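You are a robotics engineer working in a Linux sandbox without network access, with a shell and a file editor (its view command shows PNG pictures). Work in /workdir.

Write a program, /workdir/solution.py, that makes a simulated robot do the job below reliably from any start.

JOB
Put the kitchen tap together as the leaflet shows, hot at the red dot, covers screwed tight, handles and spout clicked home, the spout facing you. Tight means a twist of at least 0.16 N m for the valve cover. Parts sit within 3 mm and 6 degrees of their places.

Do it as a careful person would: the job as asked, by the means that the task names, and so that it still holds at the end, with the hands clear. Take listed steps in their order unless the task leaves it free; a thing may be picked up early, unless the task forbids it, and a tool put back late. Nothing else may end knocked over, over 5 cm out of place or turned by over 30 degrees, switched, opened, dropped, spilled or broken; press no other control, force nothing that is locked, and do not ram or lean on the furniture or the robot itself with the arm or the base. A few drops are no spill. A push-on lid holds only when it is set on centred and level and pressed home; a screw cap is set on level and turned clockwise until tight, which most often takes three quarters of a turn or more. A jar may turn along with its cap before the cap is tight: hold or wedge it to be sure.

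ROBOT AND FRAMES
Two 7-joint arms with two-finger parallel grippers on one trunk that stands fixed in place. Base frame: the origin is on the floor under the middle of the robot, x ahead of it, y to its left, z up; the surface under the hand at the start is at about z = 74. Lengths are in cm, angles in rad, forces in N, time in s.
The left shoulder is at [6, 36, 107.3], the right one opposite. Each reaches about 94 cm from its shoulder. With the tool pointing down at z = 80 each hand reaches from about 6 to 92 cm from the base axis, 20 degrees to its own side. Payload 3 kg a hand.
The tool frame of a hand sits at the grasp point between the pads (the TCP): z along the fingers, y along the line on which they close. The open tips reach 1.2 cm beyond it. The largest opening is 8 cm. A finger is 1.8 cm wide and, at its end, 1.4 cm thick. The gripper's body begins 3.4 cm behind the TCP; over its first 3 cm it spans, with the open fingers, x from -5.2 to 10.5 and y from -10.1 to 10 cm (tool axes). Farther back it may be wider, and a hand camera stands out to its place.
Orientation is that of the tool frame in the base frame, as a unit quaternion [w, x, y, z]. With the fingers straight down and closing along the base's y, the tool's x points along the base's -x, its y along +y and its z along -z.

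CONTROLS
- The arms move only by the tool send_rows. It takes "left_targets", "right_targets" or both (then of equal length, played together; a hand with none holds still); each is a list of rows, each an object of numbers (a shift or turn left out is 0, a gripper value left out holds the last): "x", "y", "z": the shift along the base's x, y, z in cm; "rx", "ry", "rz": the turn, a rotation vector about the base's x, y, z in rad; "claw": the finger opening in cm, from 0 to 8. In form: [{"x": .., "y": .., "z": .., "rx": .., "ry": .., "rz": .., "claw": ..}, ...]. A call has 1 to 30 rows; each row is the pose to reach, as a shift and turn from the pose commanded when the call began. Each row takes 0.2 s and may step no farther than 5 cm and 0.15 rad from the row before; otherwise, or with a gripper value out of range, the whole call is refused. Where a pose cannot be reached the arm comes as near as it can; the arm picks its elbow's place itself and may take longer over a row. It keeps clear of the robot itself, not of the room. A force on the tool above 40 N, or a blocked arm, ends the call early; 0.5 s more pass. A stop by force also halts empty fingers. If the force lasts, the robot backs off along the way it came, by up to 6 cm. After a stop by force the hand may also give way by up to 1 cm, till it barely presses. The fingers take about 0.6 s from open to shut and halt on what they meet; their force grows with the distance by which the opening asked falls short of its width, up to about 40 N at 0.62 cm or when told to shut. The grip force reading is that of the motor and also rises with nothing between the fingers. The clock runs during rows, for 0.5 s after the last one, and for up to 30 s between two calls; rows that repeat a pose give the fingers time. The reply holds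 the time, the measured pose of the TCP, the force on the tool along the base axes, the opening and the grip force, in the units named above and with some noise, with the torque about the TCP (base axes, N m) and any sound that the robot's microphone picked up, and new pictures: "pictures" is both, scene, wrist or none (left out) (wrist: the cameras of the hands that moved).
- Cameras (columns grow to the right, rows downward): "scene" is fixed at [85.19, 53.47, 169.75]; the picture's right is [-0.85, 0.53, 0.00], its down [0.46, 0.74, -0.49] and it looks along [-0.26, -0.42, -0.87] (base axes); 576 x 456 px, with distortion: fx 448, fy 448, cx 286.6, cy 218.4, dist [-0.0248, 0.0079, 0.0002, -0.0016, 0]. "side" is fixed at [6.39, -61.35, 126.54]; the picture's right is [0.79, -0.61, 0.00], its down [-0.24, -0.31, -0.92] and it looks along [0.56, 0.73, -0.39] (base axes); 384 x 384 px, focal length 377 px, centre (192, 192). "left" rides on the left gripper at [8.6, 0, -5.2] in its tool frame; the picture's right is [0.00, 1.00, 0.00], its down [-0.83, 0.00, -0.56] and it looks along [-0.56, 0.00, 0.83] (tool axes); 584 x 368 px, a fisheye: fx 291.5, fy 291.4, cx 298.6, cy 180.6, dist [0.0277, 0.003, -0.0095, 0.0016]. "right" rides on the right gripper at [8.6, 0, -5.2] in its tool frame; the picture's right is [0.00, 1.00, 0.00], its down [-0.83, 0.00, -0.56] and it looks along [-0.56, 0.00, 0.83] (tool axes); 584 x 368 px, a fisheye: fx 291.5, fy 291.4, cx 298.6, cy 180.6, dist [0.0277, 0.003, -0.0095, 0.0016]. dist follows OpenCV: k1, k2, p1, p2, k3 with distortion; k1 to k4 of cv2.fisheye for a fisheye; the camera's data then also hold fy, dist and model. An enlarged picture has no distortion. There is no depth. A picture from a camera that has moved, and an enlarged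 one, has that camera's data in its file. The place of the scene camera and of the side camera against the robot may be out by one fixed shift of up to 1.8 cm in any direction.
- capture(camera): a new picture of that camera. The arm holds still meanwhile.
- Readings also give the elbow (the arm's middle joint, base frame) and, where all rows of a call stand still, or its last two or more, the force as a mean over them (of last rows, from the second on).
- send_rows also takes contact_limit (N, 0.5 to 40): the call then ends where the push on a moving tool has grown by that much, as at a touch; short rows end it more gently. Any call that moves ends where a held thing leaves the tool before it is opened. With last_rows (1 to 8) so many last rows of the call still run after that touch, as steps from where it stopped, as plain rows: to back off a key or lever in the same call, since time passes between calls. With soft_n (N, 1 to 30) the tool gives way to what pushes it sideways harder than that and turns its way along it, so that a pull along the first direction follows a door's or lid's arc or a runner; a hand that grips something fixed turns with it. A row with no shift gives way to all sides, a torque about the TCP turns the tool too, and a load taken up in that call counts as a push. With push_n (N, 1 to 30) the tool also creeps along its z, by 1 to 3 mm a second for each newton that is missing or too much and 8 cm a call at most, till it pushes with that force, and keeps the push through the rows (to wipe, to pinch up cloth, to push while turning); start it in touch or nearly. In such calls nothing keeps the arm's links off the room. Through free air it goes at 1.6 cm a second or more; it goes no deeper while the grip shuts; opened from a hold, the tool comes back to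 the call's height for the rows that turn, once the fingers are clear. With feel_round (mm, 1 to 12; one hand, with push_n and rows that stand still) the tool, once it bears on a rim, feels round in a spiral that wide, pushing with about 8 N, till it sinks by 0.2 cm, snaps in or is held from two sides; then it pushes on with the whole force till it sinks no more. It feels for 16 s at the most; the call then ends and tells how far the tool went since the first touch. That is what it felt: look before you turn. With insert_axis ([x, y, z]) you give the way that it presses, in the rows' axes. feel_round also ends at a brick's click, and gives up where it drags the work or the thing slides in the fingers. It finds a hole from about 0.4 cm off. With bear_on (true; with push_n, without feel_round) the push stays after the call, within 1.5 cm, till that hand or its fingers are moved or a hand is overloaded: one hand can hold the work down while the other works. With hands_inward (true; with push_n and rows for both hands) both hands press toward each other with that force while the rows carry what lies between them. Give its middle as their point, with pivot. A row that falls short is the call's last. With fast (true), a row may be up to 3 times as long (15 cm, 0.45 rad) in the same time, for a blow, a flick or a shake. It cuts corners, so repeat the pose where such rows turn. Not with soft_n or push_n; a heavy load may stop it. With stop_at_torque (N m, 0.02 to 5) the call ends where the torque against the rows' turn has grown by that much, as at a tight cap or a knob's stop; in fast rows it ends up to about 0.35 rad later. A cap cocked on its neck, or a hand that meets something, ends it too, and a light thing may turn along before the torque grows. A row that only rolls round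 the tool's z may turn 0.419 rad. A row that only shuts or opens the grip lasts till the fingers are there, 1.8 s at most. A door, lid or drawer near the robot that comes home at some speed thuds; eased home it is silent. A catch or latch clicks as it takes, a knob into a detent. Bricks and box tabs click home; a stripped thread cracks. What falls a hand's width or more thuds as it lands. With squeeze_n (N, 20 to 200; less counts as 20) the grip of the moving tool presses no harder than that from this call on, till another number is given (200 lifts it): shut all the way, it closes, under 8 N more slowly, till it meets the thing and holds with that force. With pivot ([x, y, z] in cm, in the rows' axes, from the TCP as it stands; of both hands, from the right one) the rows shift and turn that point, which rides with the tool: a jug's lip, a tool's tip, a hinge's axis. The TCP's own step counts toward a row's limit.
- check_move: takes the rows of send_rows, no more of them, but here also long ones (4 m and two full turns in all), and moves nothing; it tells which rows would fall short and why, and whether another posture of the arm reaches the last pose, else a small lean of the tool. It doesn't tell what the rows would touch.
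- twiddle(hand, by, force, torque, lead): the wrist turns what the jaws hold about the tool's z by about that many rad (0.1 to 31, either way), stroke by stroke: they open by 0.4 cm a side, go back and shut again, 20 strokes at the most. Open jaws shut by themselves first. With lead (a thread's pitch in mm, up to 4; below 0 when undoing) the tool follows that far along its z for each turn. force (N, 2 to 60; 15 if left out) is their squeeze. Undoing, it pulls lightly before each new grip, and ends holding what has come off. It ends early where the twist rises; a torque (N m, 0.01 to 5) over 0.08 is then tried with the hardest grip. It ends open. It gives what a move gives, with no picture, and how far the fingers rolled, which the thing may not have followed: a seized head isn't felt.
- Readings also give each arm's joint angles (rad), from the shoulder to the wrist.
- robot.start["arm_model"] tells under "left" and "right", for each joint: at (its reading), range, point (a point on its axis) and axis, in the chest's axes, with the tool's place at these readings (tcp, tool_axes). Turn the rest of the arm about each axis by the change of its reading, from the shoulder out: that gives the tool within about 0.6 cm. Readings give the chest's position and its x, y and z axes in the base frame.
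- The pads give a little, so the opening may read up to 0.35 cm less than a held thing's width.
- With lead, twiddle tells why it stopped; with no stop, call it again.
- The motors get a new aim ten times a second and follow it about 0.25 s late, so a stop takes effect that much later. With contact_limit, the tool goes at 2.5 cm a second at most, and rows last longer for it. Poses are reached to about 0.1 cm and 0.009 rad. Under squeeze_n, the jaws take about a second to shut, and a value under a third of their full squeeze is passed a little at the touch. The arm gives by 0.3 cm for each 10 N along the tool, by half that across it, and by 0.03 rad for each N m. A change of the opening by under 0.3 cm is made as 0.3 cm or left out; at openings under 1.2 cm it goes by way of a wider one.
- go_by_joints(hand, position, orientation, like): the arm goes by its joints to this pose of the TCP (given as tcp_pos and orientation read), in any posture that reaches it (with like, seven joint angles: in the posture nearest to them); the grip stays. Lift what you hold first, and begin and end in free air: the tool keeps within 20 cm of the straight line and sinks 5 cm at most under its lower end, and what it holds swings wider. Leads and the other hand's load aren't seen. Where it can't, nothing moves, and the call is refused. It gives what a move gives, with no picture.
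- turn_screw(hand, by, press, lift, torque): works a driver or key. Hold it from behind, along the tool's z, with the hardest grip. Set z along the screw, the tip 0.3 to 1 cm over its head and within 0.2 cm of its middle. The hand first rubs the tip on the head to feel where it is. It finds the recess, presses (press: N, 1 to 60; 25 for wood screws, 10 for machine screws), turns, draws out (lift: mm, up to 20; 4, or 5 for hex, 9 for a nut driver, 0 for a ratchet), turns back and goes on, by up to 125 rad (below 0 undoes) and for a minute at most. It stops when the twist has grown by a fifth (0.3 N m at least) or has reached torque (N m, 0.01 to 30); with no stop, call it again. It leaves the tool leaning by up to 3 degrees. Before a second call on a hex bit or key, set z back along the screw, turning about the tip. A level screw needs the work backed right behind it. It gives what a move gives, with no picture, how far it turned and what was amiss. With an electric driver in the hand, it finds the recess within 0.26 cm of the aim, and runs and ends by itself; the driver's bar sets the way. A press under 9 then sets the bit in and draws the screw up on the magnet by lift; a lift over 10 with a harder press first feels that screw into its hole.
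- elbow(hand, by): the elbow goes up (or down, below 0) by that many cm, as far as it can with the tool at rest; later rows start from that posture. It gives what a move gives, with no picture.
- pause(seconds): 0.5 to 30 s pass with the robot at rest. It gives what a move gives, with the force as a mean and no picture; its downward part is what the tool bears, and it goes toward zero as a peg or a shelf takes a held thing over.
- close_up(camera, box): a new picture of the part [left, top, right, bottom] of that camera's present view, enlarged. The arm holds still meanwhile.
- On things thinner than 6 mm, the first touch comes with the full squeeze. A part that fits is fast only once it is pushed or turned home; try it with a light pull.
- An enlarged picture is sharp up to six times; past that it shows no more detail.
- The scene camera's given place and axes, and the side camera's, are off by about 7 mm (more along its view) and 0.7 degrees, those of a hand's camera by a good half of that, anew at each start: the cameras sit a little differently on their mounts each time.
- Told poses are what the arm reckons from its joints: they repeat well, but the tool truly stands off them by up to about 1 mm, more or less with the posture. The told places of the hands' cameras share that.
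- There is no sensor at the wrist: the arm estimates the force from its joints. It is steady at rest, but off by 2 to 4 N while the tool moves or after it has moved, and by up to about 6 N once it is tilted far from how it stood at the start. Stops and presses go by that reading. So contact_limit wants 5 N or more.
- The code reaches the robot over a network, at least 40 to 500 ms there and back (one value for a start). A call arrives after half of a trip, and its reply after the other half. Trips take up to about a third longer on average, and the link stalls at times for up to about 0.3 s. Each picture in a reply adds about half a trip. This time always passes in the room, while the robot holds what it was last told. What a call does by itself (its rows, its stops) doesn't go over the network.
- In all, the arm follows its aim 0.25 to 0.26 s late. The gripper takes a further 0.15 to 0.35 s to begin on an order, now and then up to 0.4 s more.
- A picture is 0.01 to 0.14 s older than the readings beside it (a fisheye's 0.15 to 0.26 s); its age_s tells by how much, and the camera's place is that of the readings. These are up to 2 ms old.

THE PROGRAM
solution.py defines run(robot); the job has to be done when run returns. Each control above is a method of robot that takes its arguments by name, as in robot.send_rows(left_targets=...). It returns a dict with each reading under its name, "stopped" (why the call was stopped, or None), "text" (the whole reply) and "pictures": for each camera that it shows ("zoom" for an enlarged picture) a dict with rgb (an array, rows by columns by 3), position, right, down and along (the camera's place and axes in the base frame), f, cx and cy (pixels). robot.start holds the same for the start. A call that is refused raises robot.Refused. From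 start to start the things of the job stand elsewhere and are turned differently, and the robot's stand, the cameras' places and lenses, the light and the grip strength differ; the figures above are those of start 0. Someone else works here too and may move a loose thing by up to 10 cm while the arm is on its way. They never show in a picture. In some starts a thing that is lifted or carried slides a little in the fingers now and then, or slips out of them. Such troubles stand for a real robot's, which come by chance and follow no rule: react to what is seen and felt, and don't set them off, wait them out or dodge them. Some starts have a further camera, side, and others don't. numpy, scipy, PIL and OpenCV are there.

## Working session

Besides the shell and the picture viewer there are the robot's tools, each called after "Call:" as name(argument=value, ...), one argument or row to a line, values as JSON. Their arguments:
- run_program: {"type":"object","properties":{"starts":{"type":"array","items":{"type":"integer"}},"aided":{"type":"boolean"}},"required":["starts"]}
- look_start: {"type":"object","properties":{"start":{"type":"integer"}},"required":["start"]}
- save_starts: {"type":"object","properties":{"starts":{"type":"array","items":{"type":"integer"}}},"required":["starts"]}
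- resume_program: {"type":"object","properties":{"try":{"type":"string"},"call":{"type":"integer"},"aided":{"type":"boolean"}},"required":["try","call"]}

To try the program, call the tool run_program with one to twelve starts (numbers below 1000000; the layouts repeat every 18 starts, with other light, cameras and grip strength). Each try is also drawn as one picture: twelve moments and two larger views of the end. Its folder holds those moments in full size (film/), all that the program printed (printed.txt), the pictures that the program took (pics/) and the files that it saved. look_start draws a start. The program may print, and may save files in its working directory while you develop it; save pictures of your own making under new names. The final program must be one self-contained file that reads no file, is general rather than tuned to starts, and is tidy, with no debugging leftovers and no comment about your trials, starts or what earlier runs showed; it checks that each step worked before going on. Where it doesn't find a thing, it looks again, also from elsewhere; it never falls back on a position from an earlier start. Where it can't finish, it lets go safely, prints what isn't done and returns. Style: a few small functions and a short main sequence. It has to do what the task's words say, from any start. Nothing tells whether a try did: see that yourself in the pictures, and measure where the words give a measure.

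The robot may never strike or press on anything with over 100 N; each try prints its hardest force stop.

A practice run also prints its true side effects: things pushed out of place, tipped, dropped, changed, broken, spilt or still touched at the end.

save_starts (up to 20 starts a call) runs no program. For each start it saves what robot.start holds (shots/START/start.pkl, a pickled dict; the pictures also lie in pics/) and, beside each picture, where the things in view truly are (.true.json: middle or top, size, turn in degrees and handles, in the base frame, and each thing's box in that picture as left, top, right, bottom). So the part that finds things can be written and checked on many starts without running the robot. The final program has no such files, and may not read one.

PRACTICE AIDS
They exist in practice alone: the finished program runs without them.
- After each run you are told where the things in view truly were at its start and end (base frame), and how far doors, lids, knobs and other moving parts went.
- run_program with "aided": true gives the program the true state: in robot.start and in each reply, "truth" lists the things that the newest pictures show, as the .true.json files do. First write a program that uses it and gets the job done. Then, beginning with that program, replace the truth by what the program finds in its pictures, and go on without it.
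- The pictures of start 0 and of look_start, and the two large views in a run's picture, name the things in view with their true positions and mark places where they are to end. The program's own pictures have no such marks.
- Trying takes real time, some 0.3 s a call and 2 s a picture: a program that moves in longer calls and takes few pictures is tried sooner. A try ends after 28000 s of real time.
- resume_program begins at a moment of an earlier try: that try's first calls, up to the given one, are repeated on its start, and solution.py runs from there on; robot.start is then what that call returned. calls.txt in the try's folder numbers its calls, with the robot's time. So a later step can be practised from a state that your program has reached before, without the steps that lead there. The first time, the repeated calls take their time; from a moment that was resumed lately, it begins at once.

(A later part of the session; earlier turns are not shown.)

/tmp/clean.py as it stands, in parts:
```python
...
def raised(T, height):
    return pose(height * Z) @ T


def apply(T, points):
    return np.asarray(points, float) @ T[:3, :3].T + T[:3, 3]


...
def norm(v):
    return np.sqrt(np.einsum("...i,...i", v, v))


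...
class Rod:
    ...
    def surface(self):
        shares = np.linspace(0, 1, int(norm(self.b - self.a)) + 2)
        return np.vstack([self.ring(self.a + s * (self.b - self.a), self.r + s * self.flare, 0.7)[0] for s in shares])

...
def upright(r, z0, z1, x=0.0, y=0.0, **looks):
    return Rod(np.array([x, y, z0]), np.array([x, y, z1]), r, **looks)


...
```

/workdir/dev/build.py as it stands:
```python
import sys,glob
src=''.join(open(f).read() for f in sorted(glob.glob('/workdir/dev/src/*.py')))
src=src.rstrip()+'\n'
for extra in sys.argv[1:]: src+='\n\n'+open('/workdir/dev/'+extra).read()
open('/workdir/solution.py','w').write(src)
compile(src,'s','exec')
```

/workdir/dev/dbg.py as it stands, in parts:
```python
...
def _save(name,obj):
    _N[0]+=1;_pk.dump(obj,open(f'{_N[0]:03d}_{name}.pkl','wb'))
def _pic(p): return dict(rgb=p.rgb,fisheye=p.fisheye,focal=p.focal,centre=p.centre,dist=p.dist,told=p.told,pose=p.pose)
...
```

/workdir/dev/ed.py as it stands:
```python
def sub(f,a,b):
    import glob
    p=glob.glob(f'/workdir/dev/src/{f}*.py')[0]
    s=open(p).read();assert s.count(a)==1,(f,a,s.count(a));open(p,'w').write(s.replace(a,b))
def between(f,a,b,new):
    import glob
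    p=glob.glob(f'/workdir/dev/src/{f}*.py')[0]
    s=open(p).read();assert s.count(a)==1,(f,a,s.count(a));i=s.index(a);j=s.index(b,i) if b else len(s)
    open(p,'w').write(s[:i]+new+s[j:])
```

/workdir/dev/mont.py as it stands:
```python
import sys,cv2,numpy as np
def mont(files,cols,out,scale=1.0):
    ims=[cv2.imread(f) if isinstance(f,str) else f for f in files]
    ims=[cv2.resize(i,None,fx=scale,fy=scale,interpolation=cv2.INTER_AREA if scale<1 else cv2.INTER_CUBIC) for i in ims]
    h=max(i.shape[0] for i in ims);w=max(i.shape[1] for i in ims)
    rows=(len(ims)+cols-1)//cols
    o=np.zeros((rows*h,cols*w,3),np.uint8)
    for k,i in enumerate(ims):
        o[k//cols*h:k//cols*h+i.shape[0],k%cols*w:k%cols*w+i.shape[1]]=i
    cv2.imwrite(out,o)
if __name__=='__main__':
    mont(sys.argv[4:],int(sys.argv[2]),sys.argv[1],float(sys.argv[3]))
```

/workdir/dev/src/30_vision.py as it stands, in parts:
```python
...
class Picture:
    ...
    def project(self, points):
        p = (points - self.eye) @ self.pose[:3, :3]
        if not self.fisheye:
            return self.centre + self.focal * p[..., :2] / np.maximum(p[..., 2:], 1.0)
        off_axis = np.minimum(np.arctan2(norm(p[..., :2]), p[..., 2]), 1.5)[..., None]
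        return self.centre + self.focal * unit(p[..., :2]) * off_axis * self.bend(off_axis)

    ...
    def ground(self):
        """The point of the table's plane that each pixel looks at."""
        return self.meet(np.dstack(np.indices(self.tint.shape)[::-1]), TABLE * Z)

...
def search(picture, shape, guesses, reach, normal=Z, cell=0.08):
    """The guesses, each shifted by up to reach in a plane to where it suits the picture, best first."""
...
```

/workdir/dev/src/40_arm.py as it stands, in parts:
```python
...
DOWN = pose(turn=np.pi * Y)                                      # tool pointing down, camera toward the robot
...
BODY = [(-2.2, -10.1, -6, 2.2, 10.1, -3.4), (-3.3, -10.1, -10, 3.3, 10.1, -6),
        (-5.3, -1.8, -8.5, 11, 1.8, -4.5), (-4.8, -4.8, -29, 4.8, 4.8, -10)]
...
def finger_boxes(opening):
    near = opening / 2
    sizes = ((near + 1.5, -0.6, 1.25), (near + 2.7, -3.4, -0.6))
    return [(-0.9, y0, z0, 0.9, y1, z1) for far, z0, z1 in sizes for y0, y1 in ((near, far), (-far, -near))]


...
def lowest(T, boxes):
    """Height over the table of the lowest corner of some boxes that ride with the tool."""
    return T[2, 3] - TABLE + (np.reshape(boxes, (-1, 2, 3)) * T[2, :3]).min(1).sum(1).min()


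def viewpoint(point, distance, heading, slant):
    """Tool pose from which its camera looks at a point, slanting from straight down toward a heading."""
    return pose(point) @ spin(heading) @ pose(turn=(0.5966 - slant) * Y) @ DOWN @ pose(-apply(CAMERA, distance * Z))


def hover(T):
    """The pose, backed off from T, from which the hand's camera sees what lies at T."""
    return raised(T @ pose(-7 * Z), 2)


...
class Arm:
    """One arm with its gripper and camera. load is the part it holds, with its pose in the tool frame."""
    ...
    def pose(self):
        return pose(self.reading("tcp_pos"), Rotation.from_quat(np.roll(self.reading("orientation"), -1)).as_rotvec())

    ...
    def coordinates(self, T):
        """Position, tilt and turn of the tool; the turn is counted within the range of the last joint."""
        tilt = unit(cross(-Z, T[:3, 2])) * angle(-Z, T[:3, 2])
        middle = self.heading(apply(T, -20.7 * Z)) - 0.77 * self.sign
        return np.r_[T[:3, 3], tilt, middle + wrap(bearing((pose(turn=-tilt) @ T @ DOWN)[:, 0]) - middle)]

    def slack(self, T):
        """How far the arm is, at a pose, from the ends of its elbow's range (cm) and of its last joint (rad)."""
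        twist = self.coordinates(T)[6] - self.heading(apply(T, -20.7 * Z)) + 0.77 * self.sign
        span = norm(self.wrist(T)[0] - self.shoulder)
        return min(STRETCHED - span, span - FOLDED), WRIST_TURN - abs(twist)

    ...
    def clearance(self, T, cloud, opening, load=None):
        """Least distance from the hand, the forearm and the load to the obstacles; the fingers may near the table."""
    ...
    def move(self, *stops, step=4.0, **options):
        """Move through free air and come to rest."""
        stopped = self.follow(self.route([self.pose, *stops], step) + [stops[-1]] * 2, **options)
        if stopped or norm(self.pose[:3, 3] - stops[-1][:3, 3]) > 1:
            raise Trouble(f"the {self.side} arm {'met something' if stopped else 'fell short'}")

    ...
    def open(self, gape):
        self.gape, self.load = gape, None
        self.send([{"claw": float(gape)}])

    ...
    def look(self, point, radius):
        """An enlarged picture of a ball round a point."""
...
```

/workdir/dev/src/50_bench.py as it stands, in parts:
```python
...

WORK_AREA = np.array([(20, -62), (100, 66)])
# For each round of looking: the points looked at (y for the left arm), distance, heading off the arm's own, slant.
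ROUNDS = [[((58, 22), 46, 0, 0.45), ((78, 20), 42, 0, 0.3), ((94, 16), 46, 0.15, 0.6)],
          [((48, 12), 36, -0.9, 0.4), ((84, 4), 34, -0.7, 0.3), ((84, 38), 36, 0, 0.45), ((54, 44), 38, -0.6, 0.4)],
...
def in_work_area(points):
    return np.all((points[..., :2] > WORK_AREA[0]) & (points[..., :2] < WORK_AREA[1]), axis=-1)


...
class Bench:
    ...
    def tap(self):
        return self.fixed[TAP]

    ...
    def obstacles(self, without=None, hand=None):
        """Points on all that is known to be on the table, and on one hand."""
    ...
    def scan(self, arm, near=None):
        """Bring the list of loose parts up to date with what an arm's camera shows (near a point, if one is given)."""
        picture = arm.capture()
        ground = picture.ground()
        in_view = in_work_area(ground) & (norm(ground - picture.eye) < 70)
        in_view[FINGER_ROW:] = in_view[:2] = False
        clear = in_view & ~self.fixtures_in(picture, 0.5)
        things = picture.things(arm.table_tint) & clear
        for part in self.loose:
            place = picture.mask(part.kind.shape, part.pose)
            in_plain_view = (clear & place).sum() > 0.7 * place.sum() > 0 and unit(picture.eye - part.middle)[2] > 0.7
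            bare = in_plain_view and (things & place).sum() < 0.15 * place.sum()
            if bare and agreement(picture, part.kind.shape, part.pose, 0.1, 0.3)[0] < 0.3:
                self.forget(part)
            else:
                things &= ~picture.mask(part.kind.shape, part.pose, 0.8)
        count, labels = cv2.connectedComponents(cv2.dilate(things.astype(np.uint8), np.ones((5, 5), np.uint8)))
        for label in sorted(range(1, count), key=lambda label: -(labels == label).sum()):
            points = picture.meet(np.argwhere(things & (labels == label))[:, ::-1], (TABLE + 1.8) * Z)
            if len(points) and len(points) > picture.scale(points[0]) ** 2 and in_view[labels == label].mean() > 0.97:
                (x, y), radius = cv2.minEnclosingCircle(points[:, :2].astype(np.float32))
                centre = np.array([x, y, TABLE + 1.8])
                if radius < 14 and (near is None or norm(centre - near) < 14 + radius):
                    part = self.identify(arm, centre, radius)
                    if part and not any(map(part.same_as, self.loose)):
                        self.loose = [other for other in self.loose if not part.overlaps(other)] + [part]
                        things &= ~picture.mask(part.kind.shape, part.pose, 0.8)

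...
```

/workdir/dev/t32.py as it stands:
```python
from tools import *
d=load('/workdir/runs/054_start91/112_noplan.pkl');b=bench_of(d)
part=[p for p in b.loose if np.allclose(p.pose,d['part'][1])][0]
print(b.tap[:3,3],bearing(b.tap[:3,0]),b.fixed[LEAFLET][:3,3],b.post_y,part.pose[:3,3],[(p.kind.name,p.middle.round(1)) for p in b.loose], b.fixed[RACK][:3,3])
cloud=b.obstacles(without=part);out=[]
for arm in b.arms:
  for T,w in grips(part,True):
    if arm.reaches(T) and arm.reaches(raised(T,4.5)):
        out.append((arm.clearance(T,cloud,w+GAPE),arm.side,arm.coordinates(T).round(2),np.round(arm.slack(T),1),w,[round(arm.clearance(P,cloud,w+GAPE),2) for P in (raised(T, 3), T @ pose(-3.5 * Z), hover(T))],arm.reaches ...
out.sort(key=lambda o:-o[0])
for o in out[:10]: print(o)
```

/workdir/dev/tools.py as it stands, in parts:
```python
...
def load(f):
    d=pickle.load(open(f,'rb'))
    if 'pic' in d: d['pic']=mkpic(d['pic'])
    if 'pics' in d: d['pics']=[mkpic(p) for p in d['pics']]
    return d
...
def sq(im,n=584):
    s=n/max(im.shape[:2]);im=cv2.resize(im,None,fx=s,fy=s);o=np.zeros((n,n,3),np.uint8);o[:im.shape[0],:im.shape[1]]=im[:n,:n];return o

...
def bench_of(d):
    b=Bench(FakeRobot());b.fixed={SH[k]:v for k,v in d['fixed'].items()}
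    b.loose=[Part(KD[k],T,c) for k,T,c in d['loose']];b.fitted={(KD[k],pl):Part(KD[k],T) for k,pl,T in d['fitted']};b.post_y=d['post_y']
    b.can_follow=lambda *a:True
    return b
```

View /workdir/dev/a.png

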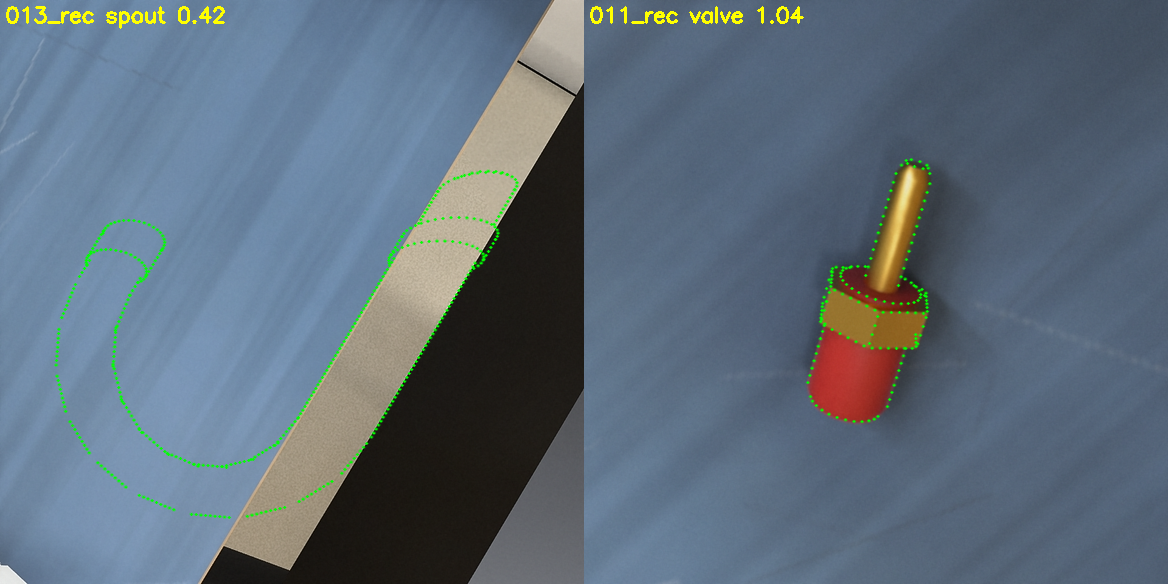

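```bash
cd /workdir/dev; python3 - <<'E'
from ed import *
sub('50','WORK_AREA = np.array([(20, -62), (100, 66)])\n','WORK_AREA = np.array([(20, -62), (100, 66)])\nTABLE_BEFORE_TAP = 41\n')
sub('50','''        in_view = in_work_area(ground) & (norm(ground - picture.eye) < 70)
''','''        on_table = in_work_area(ground) & (ground[..., 0] > self.tap[0, 3] - TABLE_BEFORE_TAP)
        in_view = on_table & (norm(ground - picture.eye) < 70)
''')
E
python3 build.py dbg.py
```

```text
(no output)
```

Call:
run_program(
  starts=[101,102,103,104,105,106,107,108,109,110,111,112],
)

```text
start 101: the program ran to its end; ended at 772 s after 279 calls; force stops 0; side effects: none; picture: runs/068_start101/film.png
truly, at the start (base frame, cm): hot tap valve middle [63.8, 29.1, 77.0], turned 56.0 degrees; cold tap valve middle [53.5, 7.3, 77.0], turned -71.0 degrees; spout bush middle [86.3, 24.4, 75.4], turned -80.0 degrees; valve cover middle [82.7, 45.9, 75.3], turned -98.0 degrees; hot tap handle middle [58.1, -3.6, 75.6], turned -24.0 degrees; valve cover middle [74.9, 39.2, 75.3], turned -154.0 degrees; cold tap handle middle [66.1, -14.3, 75.6], turned 36.0 degrees; tap spout middle [82.2, -16.2, 75.2], turned -124.0 degrees
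truly, at the end (base frame, cm): hot tap valve middle [74.5, 16.6, 85.5], turned 30.0 degrees; cold tap valve middle [74.5, 1.5, 85.5], turned -30.0 degrees; spout bush middle [88.9, 16.4, 75.4], turned -81.0 degrees; valve cover middle [74.5, 16.5, 85.1], turned -151.0 degrees; hot tap handle middle [74.5, 16.6, 88.6], turned 0.0 degrees; valve cover middle [74.5, 1.5, 85.1], turned -178.0 degrees; cold tap handle middle [74.5, 1.5, 88.6], turned 0.0 degrees; tap spout middle [82.2, -16.2, 75.2], turned -124.0 degrees
Trying again: the bush is not where it was.
Trying again: no way is found to bring the bush to its place.
Trying again: no way is found to bring the bush to its place.
Trying again: no way is found to bring the bush to its place.
Trying again: no way is found to bring the bush to its place.
Trying again: no way is found to bring the bush to its place.
Trying again: no way is found to bring the bush to its place.
Trying again: no way is found to bring the bush to its place.
Stopped: a step failed again and again. Not done: middle bush, middle spout.

start 102: the program ran to its end; ended at 798 s after 354 calls; force stops 0; side effects: none; picture: runs/068_start102/film.png
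truly, at the start (base frame, cm): hot tap valve middle [61.6, 27.5, 77.0], turned 63.0 degrees; cold tap valve middle [68.7, 28.6, 77.0], turned 86.0 degrees; spout bush middle [58.1, -8.2, 75.4], turned 156.0 degrees; valve cover middle [86.4, 34.2, 75.3], turned 38.0 degrees; hot tap handle middle [58.8, -16.3, 75.6], turned -65.0 degrees; valve cover middle [74.6, 37.7, 75.3], turned -62.0 degrees; cold tap handle middle [46.6, -23.1, 75.6], turned 23.0 degrees; tap spout middle [74.2, -32.4, 75.2], turned -122.0 degrees; tap leaflet middle [94.0, 7.2, 87.3], turned -89.0 degrees
truly, at the end (base frame, cm): hot tap valve middle [69.5, 6.5, 85.5], turned -149.0 degrees; cold tap valve middle [69.5, -8.5, 85.5], turned 89.0 degrees; spout bush middle [69.6, -0.9, 83.2], turned 151.0 degrees; valve cover middle [69.5, -8.5, 85.1], turned -10.0 degrees; hot tap handle middle [69.5, 6.5, 88.6], turned 0.0 degrees; valve cover middle [69.5, 6.5, 85.1], turned -93.0 degrees; cold tap handle middle [69.5, -8.5, 88.6], turned 1.0 degrees; tap spout middle [63.5, -1.0, 91.9], turned -90.0 degrees
Trying again: the valve slipped out of the fingers.
Trying again: the valve slipped out of the fingers.
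Trying again: the cover slipped out of the fingers.
The tap is together.

start 103: the program ran to its end; ended at 843 s after 322 calls; force stops 0; side effects: none; picture: runs/068_start103/film.png
truly, at the start (base frame, cm): hot tap valve middle [47.2, 22.3, 77.0], turned -173.0 degrees; cold tap valve middle [78.5, 26.3, 77.0], turned 89.0 degrees; spout bush middle [55.1, 9.6, 75.4], turned -127.0 degrees; valve cover middle [73.3, 48.8, 75.3], turned -20.0 degrees; hot tap handle middle [50.3, 2.0, 75.6], turned -2.0 degrees; valve cover middle [60.0, 45.5, 75.3], turned -100.0 degrees; cold tap handle middle [54.7, -11.1, 75.6], turned -99.0 degrees; tap spout middle [70.8, -16.1, 75.2], turned -119.0 degrees
truly, at the end (base frame, cm): hot tap valve middle [64.5, 21.5, 85.5], turned -149.0 degrees; cold tap valve middle [64.5, 6.5, 85.5], turned -30.0 degrees; spout bush middle [64.6, 14.1, 83.3], turned -158.0 degrees; valve cover middle [64.5, 21.5, 85.1], turned -42.0 degrees; hot tap handle middle [64.5, 21.5, 88.6], turned 0.0 degrees; valve cover middle [64.5, 6.5, 85.1], turned -140.0 degrees; cold tap handle middle [64.5, 6.5, 88.6], turned -87.0 degrees; tap spout middle [58.5, 14.0, 91.9], turned -90.0 degrees
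Trying again: the valve in the jaws is not as it should be.
Trying again: the left arm met something.
Trying again: the valve slipped out of the fingers.
Trying again: the right arm fell short.
The tap is together.

start 104: the program ran to its end; ended at 727 s after 318 calls; force stops 0; side effects: none; picture: runs/068_start104/film.png
truly, at the start (base frame, cm): hot tap valve middle [71.1, -2.7, 77.0], turned 150.0 degrees; cold tap valve middle [76.6, 8.2, 77.0], turned 118.0 degrees; spout bush middle [50.1, -3.2, 75.4], turned 33.0 degrees; valve cover middle [78.3, 20.9, 75.3], turned 137.0 degrees; hot tap handle middle [48.6, -18.4, 75.6], turned 114.0 degrees; valve cover middle [68.4, 25.7, 75.3], turned 69.0 degrees; cold tap handle middle [42.8, -30.5, 75.6], turned 19.0 degrees; tap spout middle [72.5, -35.3, 75.2], turned -150.0 degrees; tap leaflet middle [94.9, -0.6, 87.3], turned -89.0 degrees
truly, at the end (base frame, cm): spout bush middle [64.6, -6.0, 83.3], turned 7.0 degrees; valve cover middle [64.5, -13.5, 85.1], turned 71.0 degrees; hot tap handle middle [64.5, 1.5, 88.6], turned 89.0 degrees; valve cover middle [64.5, 1.5, 85.1], turned 53.0 degrees; cold tap handle middle [64.5, -13.5, 88.6], turned 0.0 degrees; tap spout middle [58.5, -6.0, 91.9], turned -90.0 degrees
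Trying again: the cover is not where it was.
The tap is together.

start 105: the program ran to its end; ended at 683 s after 284 calls; force stops 0; side effects: none; picture: runs/068_start105/film.png
truly, at the start (base frame, cm): hot tap valve middle [57.0, 17.1, 77.0], turned -63.0 degrees; cold tap valve middle [77.2, 17.6, 77.0], turned -52.0 degrees; spout bush middle [78.5, 37.4, 75.4], turned 133.0 degrees; valve cover middle [64.7, 49.1, 75.3], turned 175.0 degrees; hot tap handle middle [39.5, 0.8, 75.6], turned 61.0 degrees; valve cover middle [54.3, 34.7, 75.3], turned -174.0 degrees; cold tap handle middle [50.9, -22.0, 75.6], turned -84.0 degrees; tap spout middle [74.3, -22.8, 75.2], turned -119.0 degrees
truly, at the end (base frame, cm): hot tap valve middle [64.5, 16.6, 85.5], turned -150.0 degrees; cold tap valve middle [64.5, 1.5, 85.5], turned -90.0 degrees; spout bush middle [64.6, 9.0, 83.3], turned 123.0 degrees; valve cover middle [64.5, 16.5, 85.1], turned 149.0 degrees; hot tap handle middle [64.5, 16.6, 88.6], turned 90.0 degrees; valve cover middle [64.5, 1.5, 85.1], turned 161.0 degrees; cold tap handle middle [64.5, 1.5, 88.6], turned -90.0 degrees; tap spout middle [58.5, 9.0, 91.9], turned -90.0 degrees
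The tap is together.

start 106: the program ran to its end; ended at 953 s after 325 calls; force stops 0; side effects: none; picture: runs/068_start106/film.png
truly, at the start (base frame, cm): hot tap valve middle [83.6, -0.1, 77.0], turned -109.0 degrees; cold tap valve middle [51.5, 8.4, 77.0], turned -123.0 degrees; spout bush middle [52.1, -10.3, 75.4], turned -150.0 degrees; valve cover middle [84.2, 27.2, 75.3], turned 35.0 degrees; hot tap handle middle [52.9, -19.5, 75.6], turned -35.0 degrees; valve cover middle [57.7, 9.3, 75.3], turned 162.0 degrees; cold tap handle middle [69.0, -39.5, 75.6], turned -152.0 degrees; tap spout middle [83.3, -30.3, 75.2], turned -118.0 degrees
truly, at the end (base frame, cm): hot tap valve middle [69.5, 6.5, 85.5], turned -31.0 degrees; cold tap valve middle [69.4, -8.5, 85.5], turned 152.0 degrees; spout bush middle [69.5, -1.0, 83.3], turned -124.0 degrees; valve cover middle [69.5, 6.5, 85.1], turned -16.0 degrees; hot tap handle middle [69.5, 6.5, 88.6], turned 1.0 degrees; valve cover middle [69.5, -8.5, 85.1], turned 149.0 degrees; cold tap handle middle [69.4, -8.5, 88.6], turned -180.0 degrees; tap spout middle [63.5, -1.1, 91.9], turned -89.0 degrees
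Trying again: the valve slipped out of the fingers.
Trying again: the cover is not where it was.
The tap is together.

start 107: the program ran to its end; ended at 818 s after 306 calls; force stops 0; side effects: none; picture: runs/068_start107/film.png
truly, at the start (base frame, cm): hot tap valve middle [47.1, 10.4, 77.0], turned -33.0 degrees; cold tap valve middle [59.9, -5.7, 77.0], turned 82.0 degrees; spout bush middle [79.1, 29.2, 75.4], turned 159.0 degrees; valve cover middle [71.5, 28.0, 75.3], turned -123.0 degrees; hot tap handle middle [61.8, -21.2, 75.6], turned 22.0 degrees; valve cover middle [72.5, 35.0, 75.3], turned 1.0 degrees; cold tap handle middle [56.1, -33.3, 75.6], turned -163.0 degrees; tap spout middle [77.7, -31.6, 75.2], turned -129.0 degrees; tap leaflet middle [95.0, 12.1, 87.3], turned -87.0 degrees
truly, at the end (base frame, cm): hot tap valve middle [69.5, 6.5, 85.5], turned -30.0 degrees; cold tap valve middle [69.5, -8.5, 85.5], turned 149.0 degrees; spout bush middle [69.6, -1.0, 83.3], turned 147.0 degrees; valve cover middle [69.5, -8.5, 85.1], turned -118.0 degrees; hot tap handle middle [69.5, 6.5, 88.6], turned 0.0 degrees; valve cover middle [69.5, 6.5, 85.1], turned -29.0 degrees; cold tap handle middle [69.5, -8.5, 88.6], turned 180.0 degrees; tap spout middle [63.5, -1.1, 91.9], turned -89.0 degrees
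Trying again: the cover is not where it was.
The tap is together.

start 108: the program ran to its end; ended at 756 s after 325 calls; force stops 0; side effects: none; picture: runs/068_start108/film.png
truly, at the start (base frame, cm): hot tap valve middle [79.9, 9.4, 77.0], turned 50.0 degrees; cold tap valve middle [52.1, 29.0, 77.0], turned -117.0 degrees; spout bush middle [57.3, 22.6, 75.4], turned -11.0 degrees; valve cover middle [71.6, 47.5, 75.3], turned -61.0 degrees; hot tap handle middle [45.9, 3.0, 75.6], turned 135.0 degrees; valve cover middle [54.7, 43.4, 75.3], turned -149.0 degrees; cold tap handle middle [50.8, -12.5, 75.6], turned -40.0 degrees; tap spout middle [69.8, -16.6, 75.2], turned -122.0 degrees
truly, at the end (base frame, cm): hot tap valve middle [64.5, 21.5, 85.5], turned 29.0 degrees; cold tap valve middle [64.4, 6.5, 85.5], turned -154.0 degrees; spout bush middle [64.5, 14.0, 83.3], turned -77.0 degrees; valve cover middle [64.5, 21.5, 85.1], turned -84.0 degrees; hot tap handle middle [64.5, 21.5, 88.6], turned 180.0 degrees; valve cover middle [64.5, 6.5, 85.1], turned 169.0 degrees; cold tap handle middle [64.4, 6.5, 88.6], turned 0.0 degrees; tap spout middle [58.5, 13.9, 91.9], turned -89.0 degrees
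Trying again: the handle slipped out of the fingers.
The tap is together.

start 109: the program ran to its end; ended at 782 s after 310 calls; force stops 0; side effects: none; picture: runs/068_start109/film.png
truly, at the start (base frame, cm): hot tap valve middle [73.8, 22.3, 77.0], turned -110.0 degrees; cold tap valve middle [51.4, 28.0, 77.0], turned -1.0 degrees; spout bush middle [81.5, 7.4, 75.4], turned 56.0 degrees; valve cover middle [84.8, 21.4, 75.3], turned -34.0 degrees; hot tap handle middle [54.6, -28.9, 75.6], turned 47.0 degrees; valve cover middle [69.1, 27.9, 75.3], turned -12.0 degrees; cold tap handle middle [53.0, -41.9, 75.6], turned 65.0 degrees; tap spout middle [75.2, -31.8, 75.2], turned -126.0 degrees
truly, at the end (base frame, cm): hot tap valve middle [69.5, 1.5, 85.5], turned -151.0 degrees; cold tap valve middle [69.5, -13.5, 85.5], turned 30.0 degrees; spout bush middle [69.6, -5.9, 83.3], turned 1.0 degrees; valve cover middle [69.5, -13.5, 85.1], turned -61.0 degrees; hot tap handle middle [69.5, 1.5, 88.6], turned 1.0 degrees; valve cover middle [69.5, 1.5, 85.1], turned -36.0 degrees; cold tap handle middle [69.5, -13.5, 88.6], turned 90.0 degrees; tap spout middle [63.5, -6.0, 91.9], turned -90.0 degrees
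The tap is together.

start 110: the program ran to its end; ended at 727 s after 284 calls; force stops 0; side effects: none; picture: runs/068_start110/film.png
truly, at the start (base frame, cm): hot tap valve middle [64.7, 27.8, 77.0], turned 25.0 degrees; cold tap valve middle [78.5, 32.6, 77.0], turned 9.0 degrees; spout bush middle [53.2, -3.2, 75.4], turned -38.0 degrees; valve cover middle [70.9, 29.8, 75.3], turned -96.0 degrees; hot tap handle middle [51.0, -13.8, 75.6], turned 95.0 degrees; valve cover middle [57.6, 38.2, 75.3], turned 79.0 degrees; cold tap handle middle [46.8, -24.9, 75.6], turned 66.0 degrees; tap spout middle [72.8, -31.3, 75.2], turned -125.0 degrees; tap leaflet middle [89.3, 5.1, 87.3], turned -94.0 degrees
truly, at the end (base frame, cm): hot tap valve middle [64.5, 6.5, 85.5], turned -30.0 degrees; cold tap valve middle [64.5, -8.5, 85.5], turned -30.0 degrees; spout bush middle [64.5, -1.0, 83.3], turned -39.0 degrees; valve cover middle [64.5, -8.5, 85.1], turned -114.0 degrees; hot tap handle middle [64.5, 6.5, 88.6], turned 90.0 degrees; valve cover middle [64.5, 6.5, 85.1], turned 49.0 degrees; cold tap handle middle [64.5, -8.5, 88.6], turned 90.0 degrees; tap spout middle [58.5, -1.0, 91.9], turned -90.0 degrees
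The tap is together.

start 111: the program ran to its end; ended at 746 s after 287 calls; force stops 0; side effects: none; picture: runs/068_start111/film.png
truly, at the start (base frame, cm): hot tap valve middle [54.3, 22.9, 77.0], turned -173.0 degrees; cold tap valve middle [85.6, 39.5, 77.0], turned -60.0 degrees; spout bush middle [76.8, 1.1, 75.4], turned 126.0 degrees; valve cover middle [66.8, 37.0, 75.3], turned 18.0 degrees; hot tap handle middle [58.1, -15.2, 75.6], turned 84.0 degrees; valve cover middle [52.8, 32.0, 75.3], turned -119.0 degrees; cold tap handle middle [41.5, -7.8, 75.6], turned -30.0 degrees; tap spout middle [77.1, -25.2, 75.2], turned -118.0 degrees
truly, at the end (base frame, cm): hot tap valve middle [64.5, 11.5, 85.5], turned 150.0 degrees; cold tap valve middle [64.5, -3.5, 85.5], turned -92.0 degrees; spout bush middle [64.6, 4.0, 83.3], turned -151.0 degrees; valve cover middle [64.5, 11.5, 85.1], turned -4.0 degrees; hot tap handle middle [64.5, 11.5, 88.6], turned 90.0 degrees; valve cover middle [64.5, -3.5, 85.1], turned -151.0 degrees; cold tap handle middle [64.5, -3.5, 88.6], turned -90.0 degrees; tap spout middle [58.5, 4.0, 91.9], turned -90.0 degrees
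The tap is together.

start 112: the program ran to its end; ended at 836 s after 309 calls; force stops 0; side effects: none; picture: runs/068_start112/film.png
truly, at the start (base frame, cm): hot tap valve middle [86.1, -15.3, 77.0], turned 139.0 degrees; cold tap valve middle [84.6, -4.3, 77.0], turned 180.0 degrees; spout bush middle [55.5, -6.2, 75.4], turned -160.0 degrees; valve cover middle [81.1, 25.4, 75.3], turned 35.0 degrees; hot tap handle middle [56.1, -19.7, 75.6], turned -100.0 degrees; valve cover middle [71.6, 23.6, 75.3], turned 119.0 degrees; cold tap handle middle [51.0, -38.0, 75.6], turned 77.0 degrees; tap spout middle [84.3, -33.0, 75.2], turned -126.0 degrees
truly, at the end (base frame, cm): hot tap valve middle [74.5, 1.5, 85.5], turned 151.0 degrees; cold tap valve middle [74.5, -13.5, 85.5], turned 90.0 degrees; spout bush middle [74.6, -6.0, 83.3], turned 159.0 degrees; valve cover middle [74.5, 1.5, 85.1], turned 6.0 degrees; hot tap handle middle [74.5, 1.5, 88.6], turned -90.0 degrees; valve cover middle [74.5, -13.5, 85.1], turned 120.0 degrees; cold tap handle middle [74.5, -13.5, 88.6], turned 91.0 degrees; tap spout middle [68.5, -6.0, 91.9], turned -90.0 degrees
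Trying again: the valve slipped out of the fingers.
The tap is together.
```

```bash
cd /workdir/runs; grep -v "   fit " 068_start103/log.txt | awk '/^PLAN/{p=1} p' | head -40 | cut -c1-210; f=$(ls 068_start101/*noplan* | head -1); echo $f; cd ../dev; sed -i "s#054_start91/112_noplan.pkl#$f#" t32.py; python3 t32.py | cut -c1-200 | head -5; grep -h "push 30" ../runs/068*/log.txt -B1 | grep -A1 flange | grep push | awk '{print $4}' | tr '\n' ' '; grep -c "press_home" ../runs/068*/log.txt | tr '\n' ' '
```

```text
PLAN #74 valve hot [47.2 22.3 74.   0. ] ('left', 2.2, array([47.2, 22.3, 77.5, -0. , -0. , -0.9]), array([64.6, 21.5, 86. , -0. , -0. , -0.5]), 0) cpu 1.5
  LOAD False 0.66 [0. 0. 0.] [ 0. -0.  0.] true-fit None
Trying again: the valve in the jaws is not as it should be.
  LOAD False 0.66 [0. 0. 0.] [ 0. -0.  0.] true-fit None
Trying again: the left arm met something.
  # 91 send_ro 171.1 heard: thud STOP the held thing left the tool; the commanded pose is now the 
Trying again: the valve slipped out of the fingers.
   recognise 23 1.0 valve hot [  40.21   21.84   74.93   85.37 -113.19] cpu 2.7
PLAN #99 valve hot [40.2 21.8 74.9 85.4] ('right', 2.6, array([37.3, 23.3, 75.8, -0.3, -0.7,  2.7]), array([64.3, 21. , 85.8,  0.6, -0.4,  1. ]), 0) cpu 0.2
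Trying again: the right arm fell short.
PLAN #107 valve hot [40.2 21.8 74.9 85.4] ('right', 2.6, array([37.5, 23.2, 75.9, -0.2, -0.5,  2.7]), array([63.8, 21.5, 85.6, -0. , -1. , -0. ]), 0) cpu 0.2
   load True 2.46 [ 0.04  0.02 -0.03] [ 0. -0.  0.] true-fit None
  shift [-0.02 -0.01  0.  ]
  push 8 left 0.5 off [-0.01 -0.  ] F [-3.4, -3.6, 0.3] True
  seen valve True (-0.01, 1)
PLAN #130 valve cold [78.6 26.3 74.   0. ] ('left', 2.2, array([78.6, 26.3, 77.5,  0. , -0. ,  0.5]), array([64.5,  6.5, 86. , -0. ,  0. , -1.6]), 0) cpu 0.4
  LOAD True 2.16 [0.1  0.12 0.01] [ 0. -0.  0.] true-fit None
  shift [ 0.04 -0.01  0.  ]
  push 8 left 0.25 off [ 0.05 -0.05] F [1.7, 1.0, -0.8] True
  seen valve True (0.02, 0)
PLAN #150 cover  [73.5 48.7 74.   0. ] ('left', 3.8, array([73.5, 48.7, 76. , -0. , -0. , -0.7]), array([64.6, 21.5, 85.8, -0. , -0. , -1. ]), 0) cpu 2.0
   recognise 56 0.02 handle  [ 74.78  59.84  77.2  180.    51.87] cpu 2.0
   load True 3.69 [0.  0.1 0. ] [ 0. -0.  0.] true-fit None
  shift [-0.03 -0.03  0.  ]
  push 8 left 0.8 off [-0.02 -0.06] F [0.2, 0.7, -1.0] True
  seen cover False (0.49, 0)
  touch screw_tight left [64.6 21.5 86.2 -0.  -0.   0.  -1. ]
  # 176 twiddle 425.6 fingers rolled: 17.994 STOP the twist at the wrist rose to the torque asked for
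  seen cover True (0.01, 0)
PLAN #182 cover  [60.2 45.5 74.   0. ] ('left', 3.8, array([60.2, 45.5, 76. , -0. , -0. , -0.6]), array([64.5,  6.5, 85.8, -0. , -0. , -1.3]), 0) cpu 2.7
   load True 3.78 [ 0.01  0.07 -0.02] [-0. -0.  0.] true-fit None
  shift [-0. -0.  0.]
  push 8 left 0.52 off [ 0.02 -0.02] F [-0.2, -0.4, -0.7] True
  seen cover False (0.5, 0)
  touch screw_tight left [64.5  6.5 86.2 -0.  -0.   0.  -1.2]
  # 207 twiddle 558.0 fingers rolled: 18.85
  # 208 twiddle 585.0 fingers rolled: 1.03 STOP the twist at the wrist rose to the torque asked for
  seen cover True (0.05, 0)
PLAN #213 handle hot [50.3  2.  74.   0. ] ('left', 2.7, array([50.3,  2. , 76.4, -0. , -0. , -0.8]), array([64.6, 21.5, 89.4, -0. , -0. , -0.8]), 0) cpu 0.4
   load True 2.67 [-0.03  0.09 -0.  ] [ 0.   -0.    0.01] true-fit None
068_start101/120_noplan.pkl
[74.487  8.951 74.   ] -0.00039761404749785295 [92.794 13.806 74.   ] {'hot': np.float64(7.5), 'cold': np.float64(-7.5), 'middle': 0.0} [88.912 16.29  74.   ] [('spout', array([ 82. , -15.6,  75.2])),
(np.float64(-1.0194518472470362), 'left', array([88.43, 16.42, 76.87, -0.23, -0.84,  0.  , -3.4 ]), array([4.2, 0.5]), 3.3, [np.float64(-1.03), np.float64(0.0), np.float64(0.0)], np.True_)
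(np.float64(-1.0520638631014734), 'left', array([88.45, 16.29, 76.91, -0.  , -0.79,  0.  , -3.14]), array([3.8, 0.8]), 3.3, [np.float64(-1.15), np.float64(0.0), np.float64(0.0)], np.True_)
(np.float64(-1.23598776481069), 'left', array([88.47, 16.41, 76.91, -0.2 , -0.76,  0.  , -3.4 ]), array([4.3, 0.5]), 3.3, [np.float64(-1.64), np.float64(0.0), np.float64(0.0)], np.True_)
(np.float64(-1.3055190091737945), 'left', array([88.7 , 16.65, 76.95, -0.6 , -0.35,  0.  , -1.05]), array([1.1, 2.7]), 3.3, [np.float64(0.35), np.float64(0.0), np.float64(0.0)], np.True_)
-0.1 -0.01 -0.04 -0.06 -0.09 -0.11 0.11 -0.03 -0.01 -0.03 0.0 ../runs/068_start101/log.txt:0 ../runs/068_start102/log.txt:0 ../runs/068_start103/log.txt:0 ../runs/068_start104/log.txt:0 ../runs/068_start105/log.txt:0 ../runs/068_start106/log.txt:0 ../runs/068_start107/log.txt:0 ../runs/068_start108/log.txt:0 ../runs/068_start109/log.txt:0 ../runs/068_start110/log.txt:0 ../runs/068_start111/log.txt:0 ../runs/068_start112/log.txt:0 
```

View /workdir/runs/068_start101/film.png

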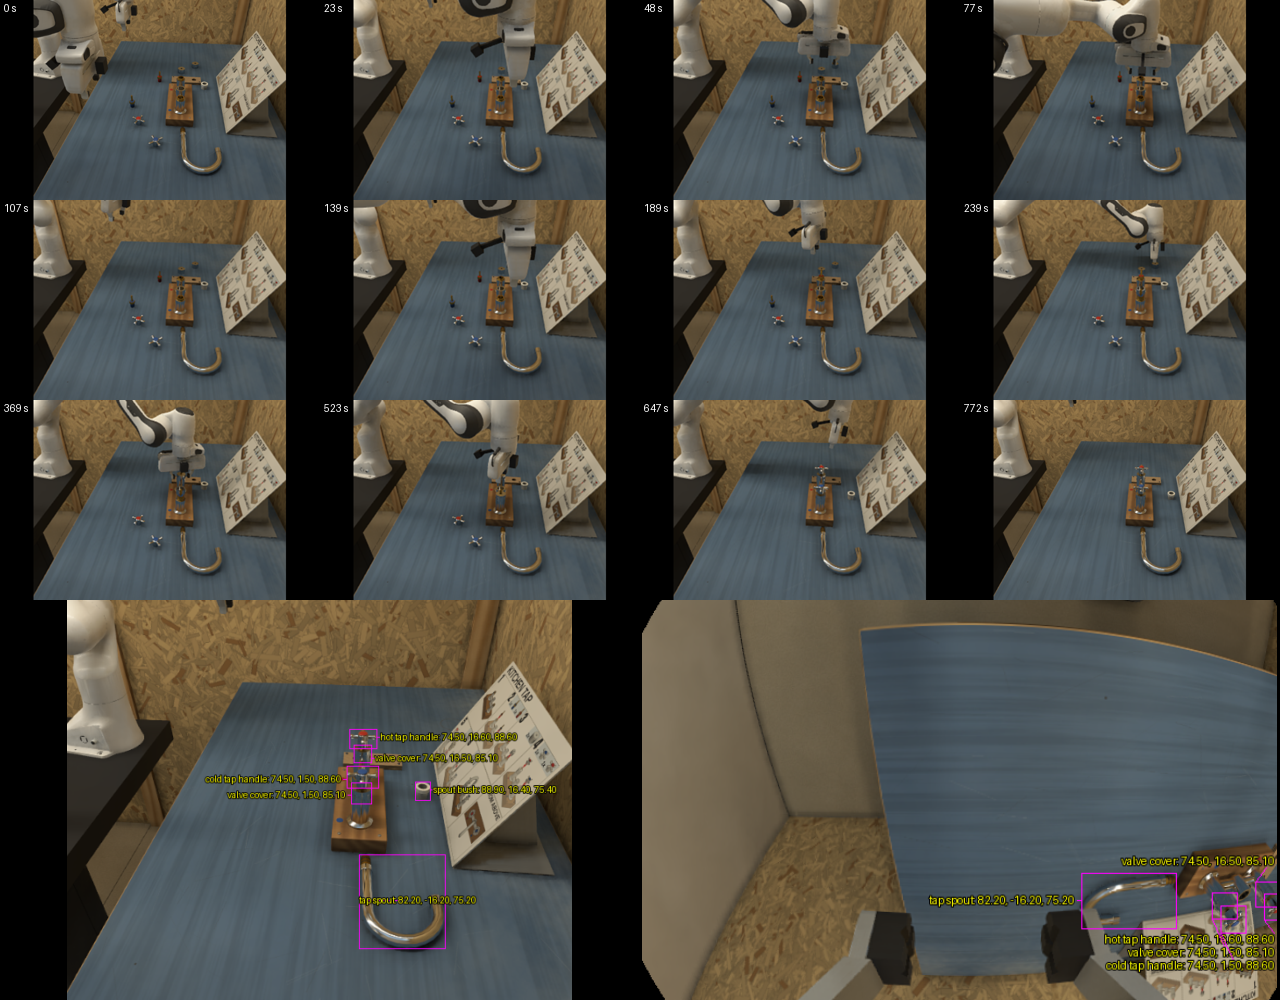

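```bash
cd /workdir/dev; cat > t37.py <<'E'
from tools import *
from scipy.optimize import differential_evolution
d=load('/workdir/runs/068_start101/120_noplan.pkl');b=bench_of(d)
part=[p for p in b.loose if np.allclose(p.pose,d['part'][1])][0]
cloud=b.obstacles(without=part);cloud=cloud[norm(cloud-part.middle)<50]
for arm in b.arms:
  for maxlean,maxoff in ((0.01,0.01),(0.35,0.01),(0.35,1.9),(0.7,1.9)):
    def mk(x):
        yaw,pitch,lean,off,sh=x;op=3.8+1.0+2*abs(off)
        T=pose(part.middle,yaw*Z)@pose((sh,off,0),pitch*Y)@pose(turn=lean*X)@DOWN
        tip=apply(T,0.6*Z);T=pose(np.r_[(T[:3,3]-tip)[:2],0])@T
        return raised(T,1.8-lowest(T,finger_boxes(op))-(abs(np.sin(lean))*op)*.8),op
    def f(x):
        T,op=mk(x);s,t=arm.slack(T)
        return -min(arm.clearance(T,cloud,op),(s-.6),(t-.15)*5)
    r=differential_evolution(f,[(-np.pi,np.pi),(-1.1,1.1),(-maxlean,maxlean),(-maxoff,maxoff),(-.5,.5)],popsize=25,maxiter=25,seed=0,polish=False)
    T,op=mk(r.x);print(arm.side,maxlean,maxoff,round(-r.fun,2),r.x.round(2),arm.coordinates(T).round(2),[round(arm.clearance(P,cloud,op),2) for P in (raised(T, 3), T @ pose(-3.5 * Z), hover(T))],np.round(arm.slack(T),1))
E
python3 t37.py
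```

```text
left 0.01 0.01 0.0 [ 3.04  0.99  0.01 -0.01  0.37] [88.05 16.41 77.22 -0.11 -0.98  0.   -3.25] [np.float64(0.0), np.float64(0.0), np.float64(0.0)] [1.8 0.7]
left 0.35 0.01 0.0 [ 2.57  0.94 -0.33 -0.    0.4 ] [88.09 16.61 76.73 -0.16 -0.96  0.   -3.55] [np.float64(0.0), np.float64(0.0), np.float64(0.0)] [0.7 0.3]
left 0.35 1.9 0.0 [-1.55 -0.59  0.19 -1.06 -0.42] [87.72 17.03 77.05 -0.58 -0.22  0.   -1.49] [np.float64(0.11), np.float64(0.36), np.float64(0.94)] [0.6 2.2]
left 0.7 1.9 0.0 [-2.82  0.72  0.23 -1.75  0.39] [87.59 17.86 76.76 -0.02 -0.75  0.   -2.91] [np.float64(0.0), np.float64(0.0), np.float64(0.0)] [5. 1.]
right 0.01 0.01 -7.81 [-2.58  0.88 -0.    0.    0.5 ] [88.1  15.79 77.29  0.47 -0.75  0.    3.71] [np.float64(-4.55), np.float64(-2.61), np.float64(-0.79)] [-7.2  0.5]
right 0.35 0.01 -7.82 [-2.57  0.88 -0.    0.    0.5 ] [88.1  15.79 77.29  0.47 -0.74  0.    3.71] [np.float64(-4.6), np.float64(-2.65), np.float64(-0.8)] [-7.2  0.5]
right 0.35 1.9 -7.32 [-2.03  0.74  0.35 -1.89  0.49] [86.65 16.46 76.4   0.46 -0.65  0.    4.12] [np.float64(-5.16), np.float64(-2.84), np.float64(-0.57)] [-6.7  0.1]
right 0.7 1.9 -6.98 [-0.47 -0.53  0.69 -1.86 -0.46] [87.28 14.62 75.91  0.44 -0.72  0.   -0.27] [np.float64(-3.5), np.float64(-1.61), np.float64(-0.21)] [-6.4  1.3]
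```

```bash
cd /workdir/runs; python3 - <<'E'
import glob,re
for f in sorted(glob.glob('0[2-6]*/log.txt')):
    L=[l for l in open(f) if l.startswith(('PLAN','Trying','The case'))]
    if not L or L[0].startswith('The case'): continue
    for i,l in enumerate(L):
        if 'not where it was' in l and i and L[i-1].startswith('PLAN'):
            nxt=[m for m in L[i+1:] if m.startswith('PLAN')]
            g=lambda m:re.sub(r' +',' ',re.search(r'PLAN \S+ (.*?\])',m).group(1))
            s=int(f.split('start')[1].split('/')[0])
            print(s,s%18,g(L[i-1]),'->',nxt and g(nxt[0]))
E
```

```text
14 14 cover [79. 20.5 74. 0. ] -> cover [71.3 22.6 74. 0. ]
5 5 handle hot [ 59.4 -19.7 74. 0. ] -> handle hot [ 49.4 -18.6 74. 0. ]
18 0 handle cold [ 50.1 -12.1 74. 0. ] -> handle cold [54.9 -5.1 74. 0. ]
23 5 cover [68.5 35.3 74. 0. ] -> cover [76.1 37. 74. 0. ]
31 13 bush [55. 9.6 74. 0. ] -> bush [53.7 17.1 74. 0. ]
32 14 valve hot [71.3 -2.8 74. 0. ] -> valve hot [71.2 -2.6 74. 0. ]
32 14 valve hot [71.2 -2.6 74. 0. ] -> valve hot [71.2 -2.6 74. 0. ]
32 14 valve hot [71.2 -2.6 74. 0. ] -> valve hot [71.2 -2.6 74. 0. ]
32 14 valve hot [71.2 -2.6 74. 0. ] -> valve hot [71.2 -2.6 74. 0. ]
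32 14 valve hot [71.2 -2.6 74. 0. ] -> valve hot [71.2 -2.6 74. 0. ]
32 14 valve hot [71.2 -2.6 74. 0. ] -> valve hot [71.2 -2.6 74. 0. ]
32 14 valve hot [71.2 -2.6 74. 0. ] -> valve hot [71.2 -2.6 74. 0. ]
32 14 valve hot [71.2 -2.6 74. 0. ] -> []
28 10 bush [83.9 32.4 74. 0. ] -> bush [91.8 34.9 74. 0. ]
39 3 handle hot [ 58. -15.2 74. 0. ] -> handle hot [ 54. -11.6 74. 0. ]
41 5 handle hot [ 59.5 -19.7 74. 0. ] -> handle hot [ 66.2 -22.5 74. 0. ]
42 6 cover [63.2 39.5 74. 0. ] -> cover [78.4 32.2 74. 0. ]
46 10 cover [67.6 39.7 74. 0. ] -> cover [61.6 38.5 74. 0. ]
53 17 handle hot [ 61.9 -21.3 74. 0. ] -> handle hot [ 55.4 -13.8 74. 0. ]
62 8 cover [65.9 34.1 75.9 90. ] -> cover [65.8 34.1 75.9 90. ]
65 11 bush [86.3 24.4 74. 0. ] -> bush [84.5 16.9 74. 0. ]
66 12 cover [86.3 34.6 74. 0. ] -> cover [79.8 39.4 74. 0. ]
70 16 cover [57.7 9.2 74. 0. ] -> cover [50.4 3.5 74. 0. ]
73 1 handle hot [ 54.6 -28.9 74. 0. ] -> handle hot [ 48. -32.3 74. 0. ]
76 4 handle hot [ 56.4 -19.9 74. 0. ] -> handle hot [ 60.8 -26.7 74. 0. ]
79 7 bush [71.4 49.4 74. 0. ] -> bush [71.3 49.3 74. 0. ]
79 7 bush [71.3 49.3 74. 0. ] -> bush [71.3 49.3 74. 0. ]
79 7 bush [71.3 49.3 74. 0. ] -> bush [77.9 49.6 74. 0. ]
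79 7 bush [77.9 49.6 74. 0. ] -> bush [77.9 49.5 74. 0. ]
79 7 bush [77.9 49.5 74. 0. ] -> bush [77.9 49.5 74. 0. ]
79 7 bush [77.9 49.5 74. 0. ] -> bush [77.9 49.5 74. 0. ]
86 14 cover [78.4 20.8 74. 0. ] -> cover [80.5 13.5 74. 0. ]
89 17 cover [72.5 35. 74. 0. ] -> cover [82. 35.9 74. 0. ]
90 0 handle [ 42. 0. 77.2 180. ] -> handle [ 35.4 -3.4 77.2 180. ]
101 11 bush [86.3 24.3 74. 0. ] -> bush [88.9 16.3 74. 0. ]
104 14 cover [78.3 20.8 74. 0. ] -> cover [82.8 27.2 74. 0. ]
106 16 cover [57.7 9.3 74. 0. ] -> cover [52.6 3.8 74. 0. ]
107 17 cover [72.5 35.1 74. 0. ] -> cover [78.9 39.1 74. 0. ]
```

```bash
cd /workdir/dev; cat > m_h.py <<'E'
# practice only: pictures of the left hand
def _run(robot):
    l,r=Arm(robot,'left'),Arm(robot,'right')
    P=np.array([50,15,100.])
    r.move(viewpoint(P+10*Z,42,np.pi/2-.3,1.35))
    for i,a in enumerate(np.arange(-3,3)*np.pi/4):
        l.move(pose(P,(a-.3)*Z)@DOWN)
        p=r.look(P+11*Z,19);_save('hand',dict(pic=_pic(p),tool=l.pose))
E
python3 build.py dbg.py m_h.py
```

```text
(no output)
```

Call:
run_program(
  starts=[0],
)

```text
start 0: the program ran to its end; ended at 22 s after 14 calls; force stops 0; side effects: none; picture: runs/069_start0/film.png
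truly, at the start (base frame, cm): hot tap valve middle [79.9, 9.4, 77.0], turned 50.0 degrees; cold tap valve middle [52.1, 29.0, 77.0], turned -117.0 degrees; spout bush middle [57.3, 22.6, 75.4], turned -11.0 degrees; valve cover middle [71.6, 47.5, 75.3], turned -61.0 degrees; hot tap handle middle [45.9, 3.0, 75.6], turned 135.0 degrees; valve cover middle [54.7, 43.4, 75.3], turned -149.0 degrees; cold tap handle middle [50.8, -12.5, 75.6], turned -40.0 degrees; tap spout middle [69.8, -16.6, 75.2], turned -122.0 degrees
truly, at the end (base frame, cm): hot tap valve middle [79.9, 9.4, 77.0], turned 50.0 degrees; cold tap valve middle [52.1, 29.0, 77.0], turned -117.0 degrees; spout bush middle [57.3, 22.6, 75.4], turned -11.0 degrees; valve cover middle [71.6, 47.5, 75.3], turned -61.0 degrees; hot tap handle middle [45.9, 3.0, 75.6], turned 135.0 degrees; valve cover middle [54.7, 43.4, 75.3], turned -149.0 degrees; cold tap handle middle [50.8, -12.5, 75.6], turned -40.0 degrees; tap spout middle [69.8, -16.6, 75.2], turned -122.0 degrees
```

```bash
cd /workdir/dev; cat > t38.py <<'E'
from tools import *
ims=[]
for f in sorted(glob.glob('/workdir/runs/069_start0/*_hand.pkl')):
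    d=load(f);p=d['pic'];T=d['tool'];im=p.rgb[...,::-1].copy()
    for b in BODY[:3]:
        c=np.array(list(product(*zip(b[:3],b[3:]))));h=cv2.convexHull(p.project(apply(T,c)).astype(np.int32));cv2.polylines(im,[h],True,(0,255,0),1)
    c=upright(4.8,-29,-10).surface();h=cv2.convexHull(p.project(apply(T,c)).astype(np.int32));cv2.polylines(im,[h],True,(0,0,255),1)
    ims.append(sq(im,520))
mont(ims,3,'/workdir/dev/a.png',1)
E
python3 t38.py
```

```text
(no output)
```

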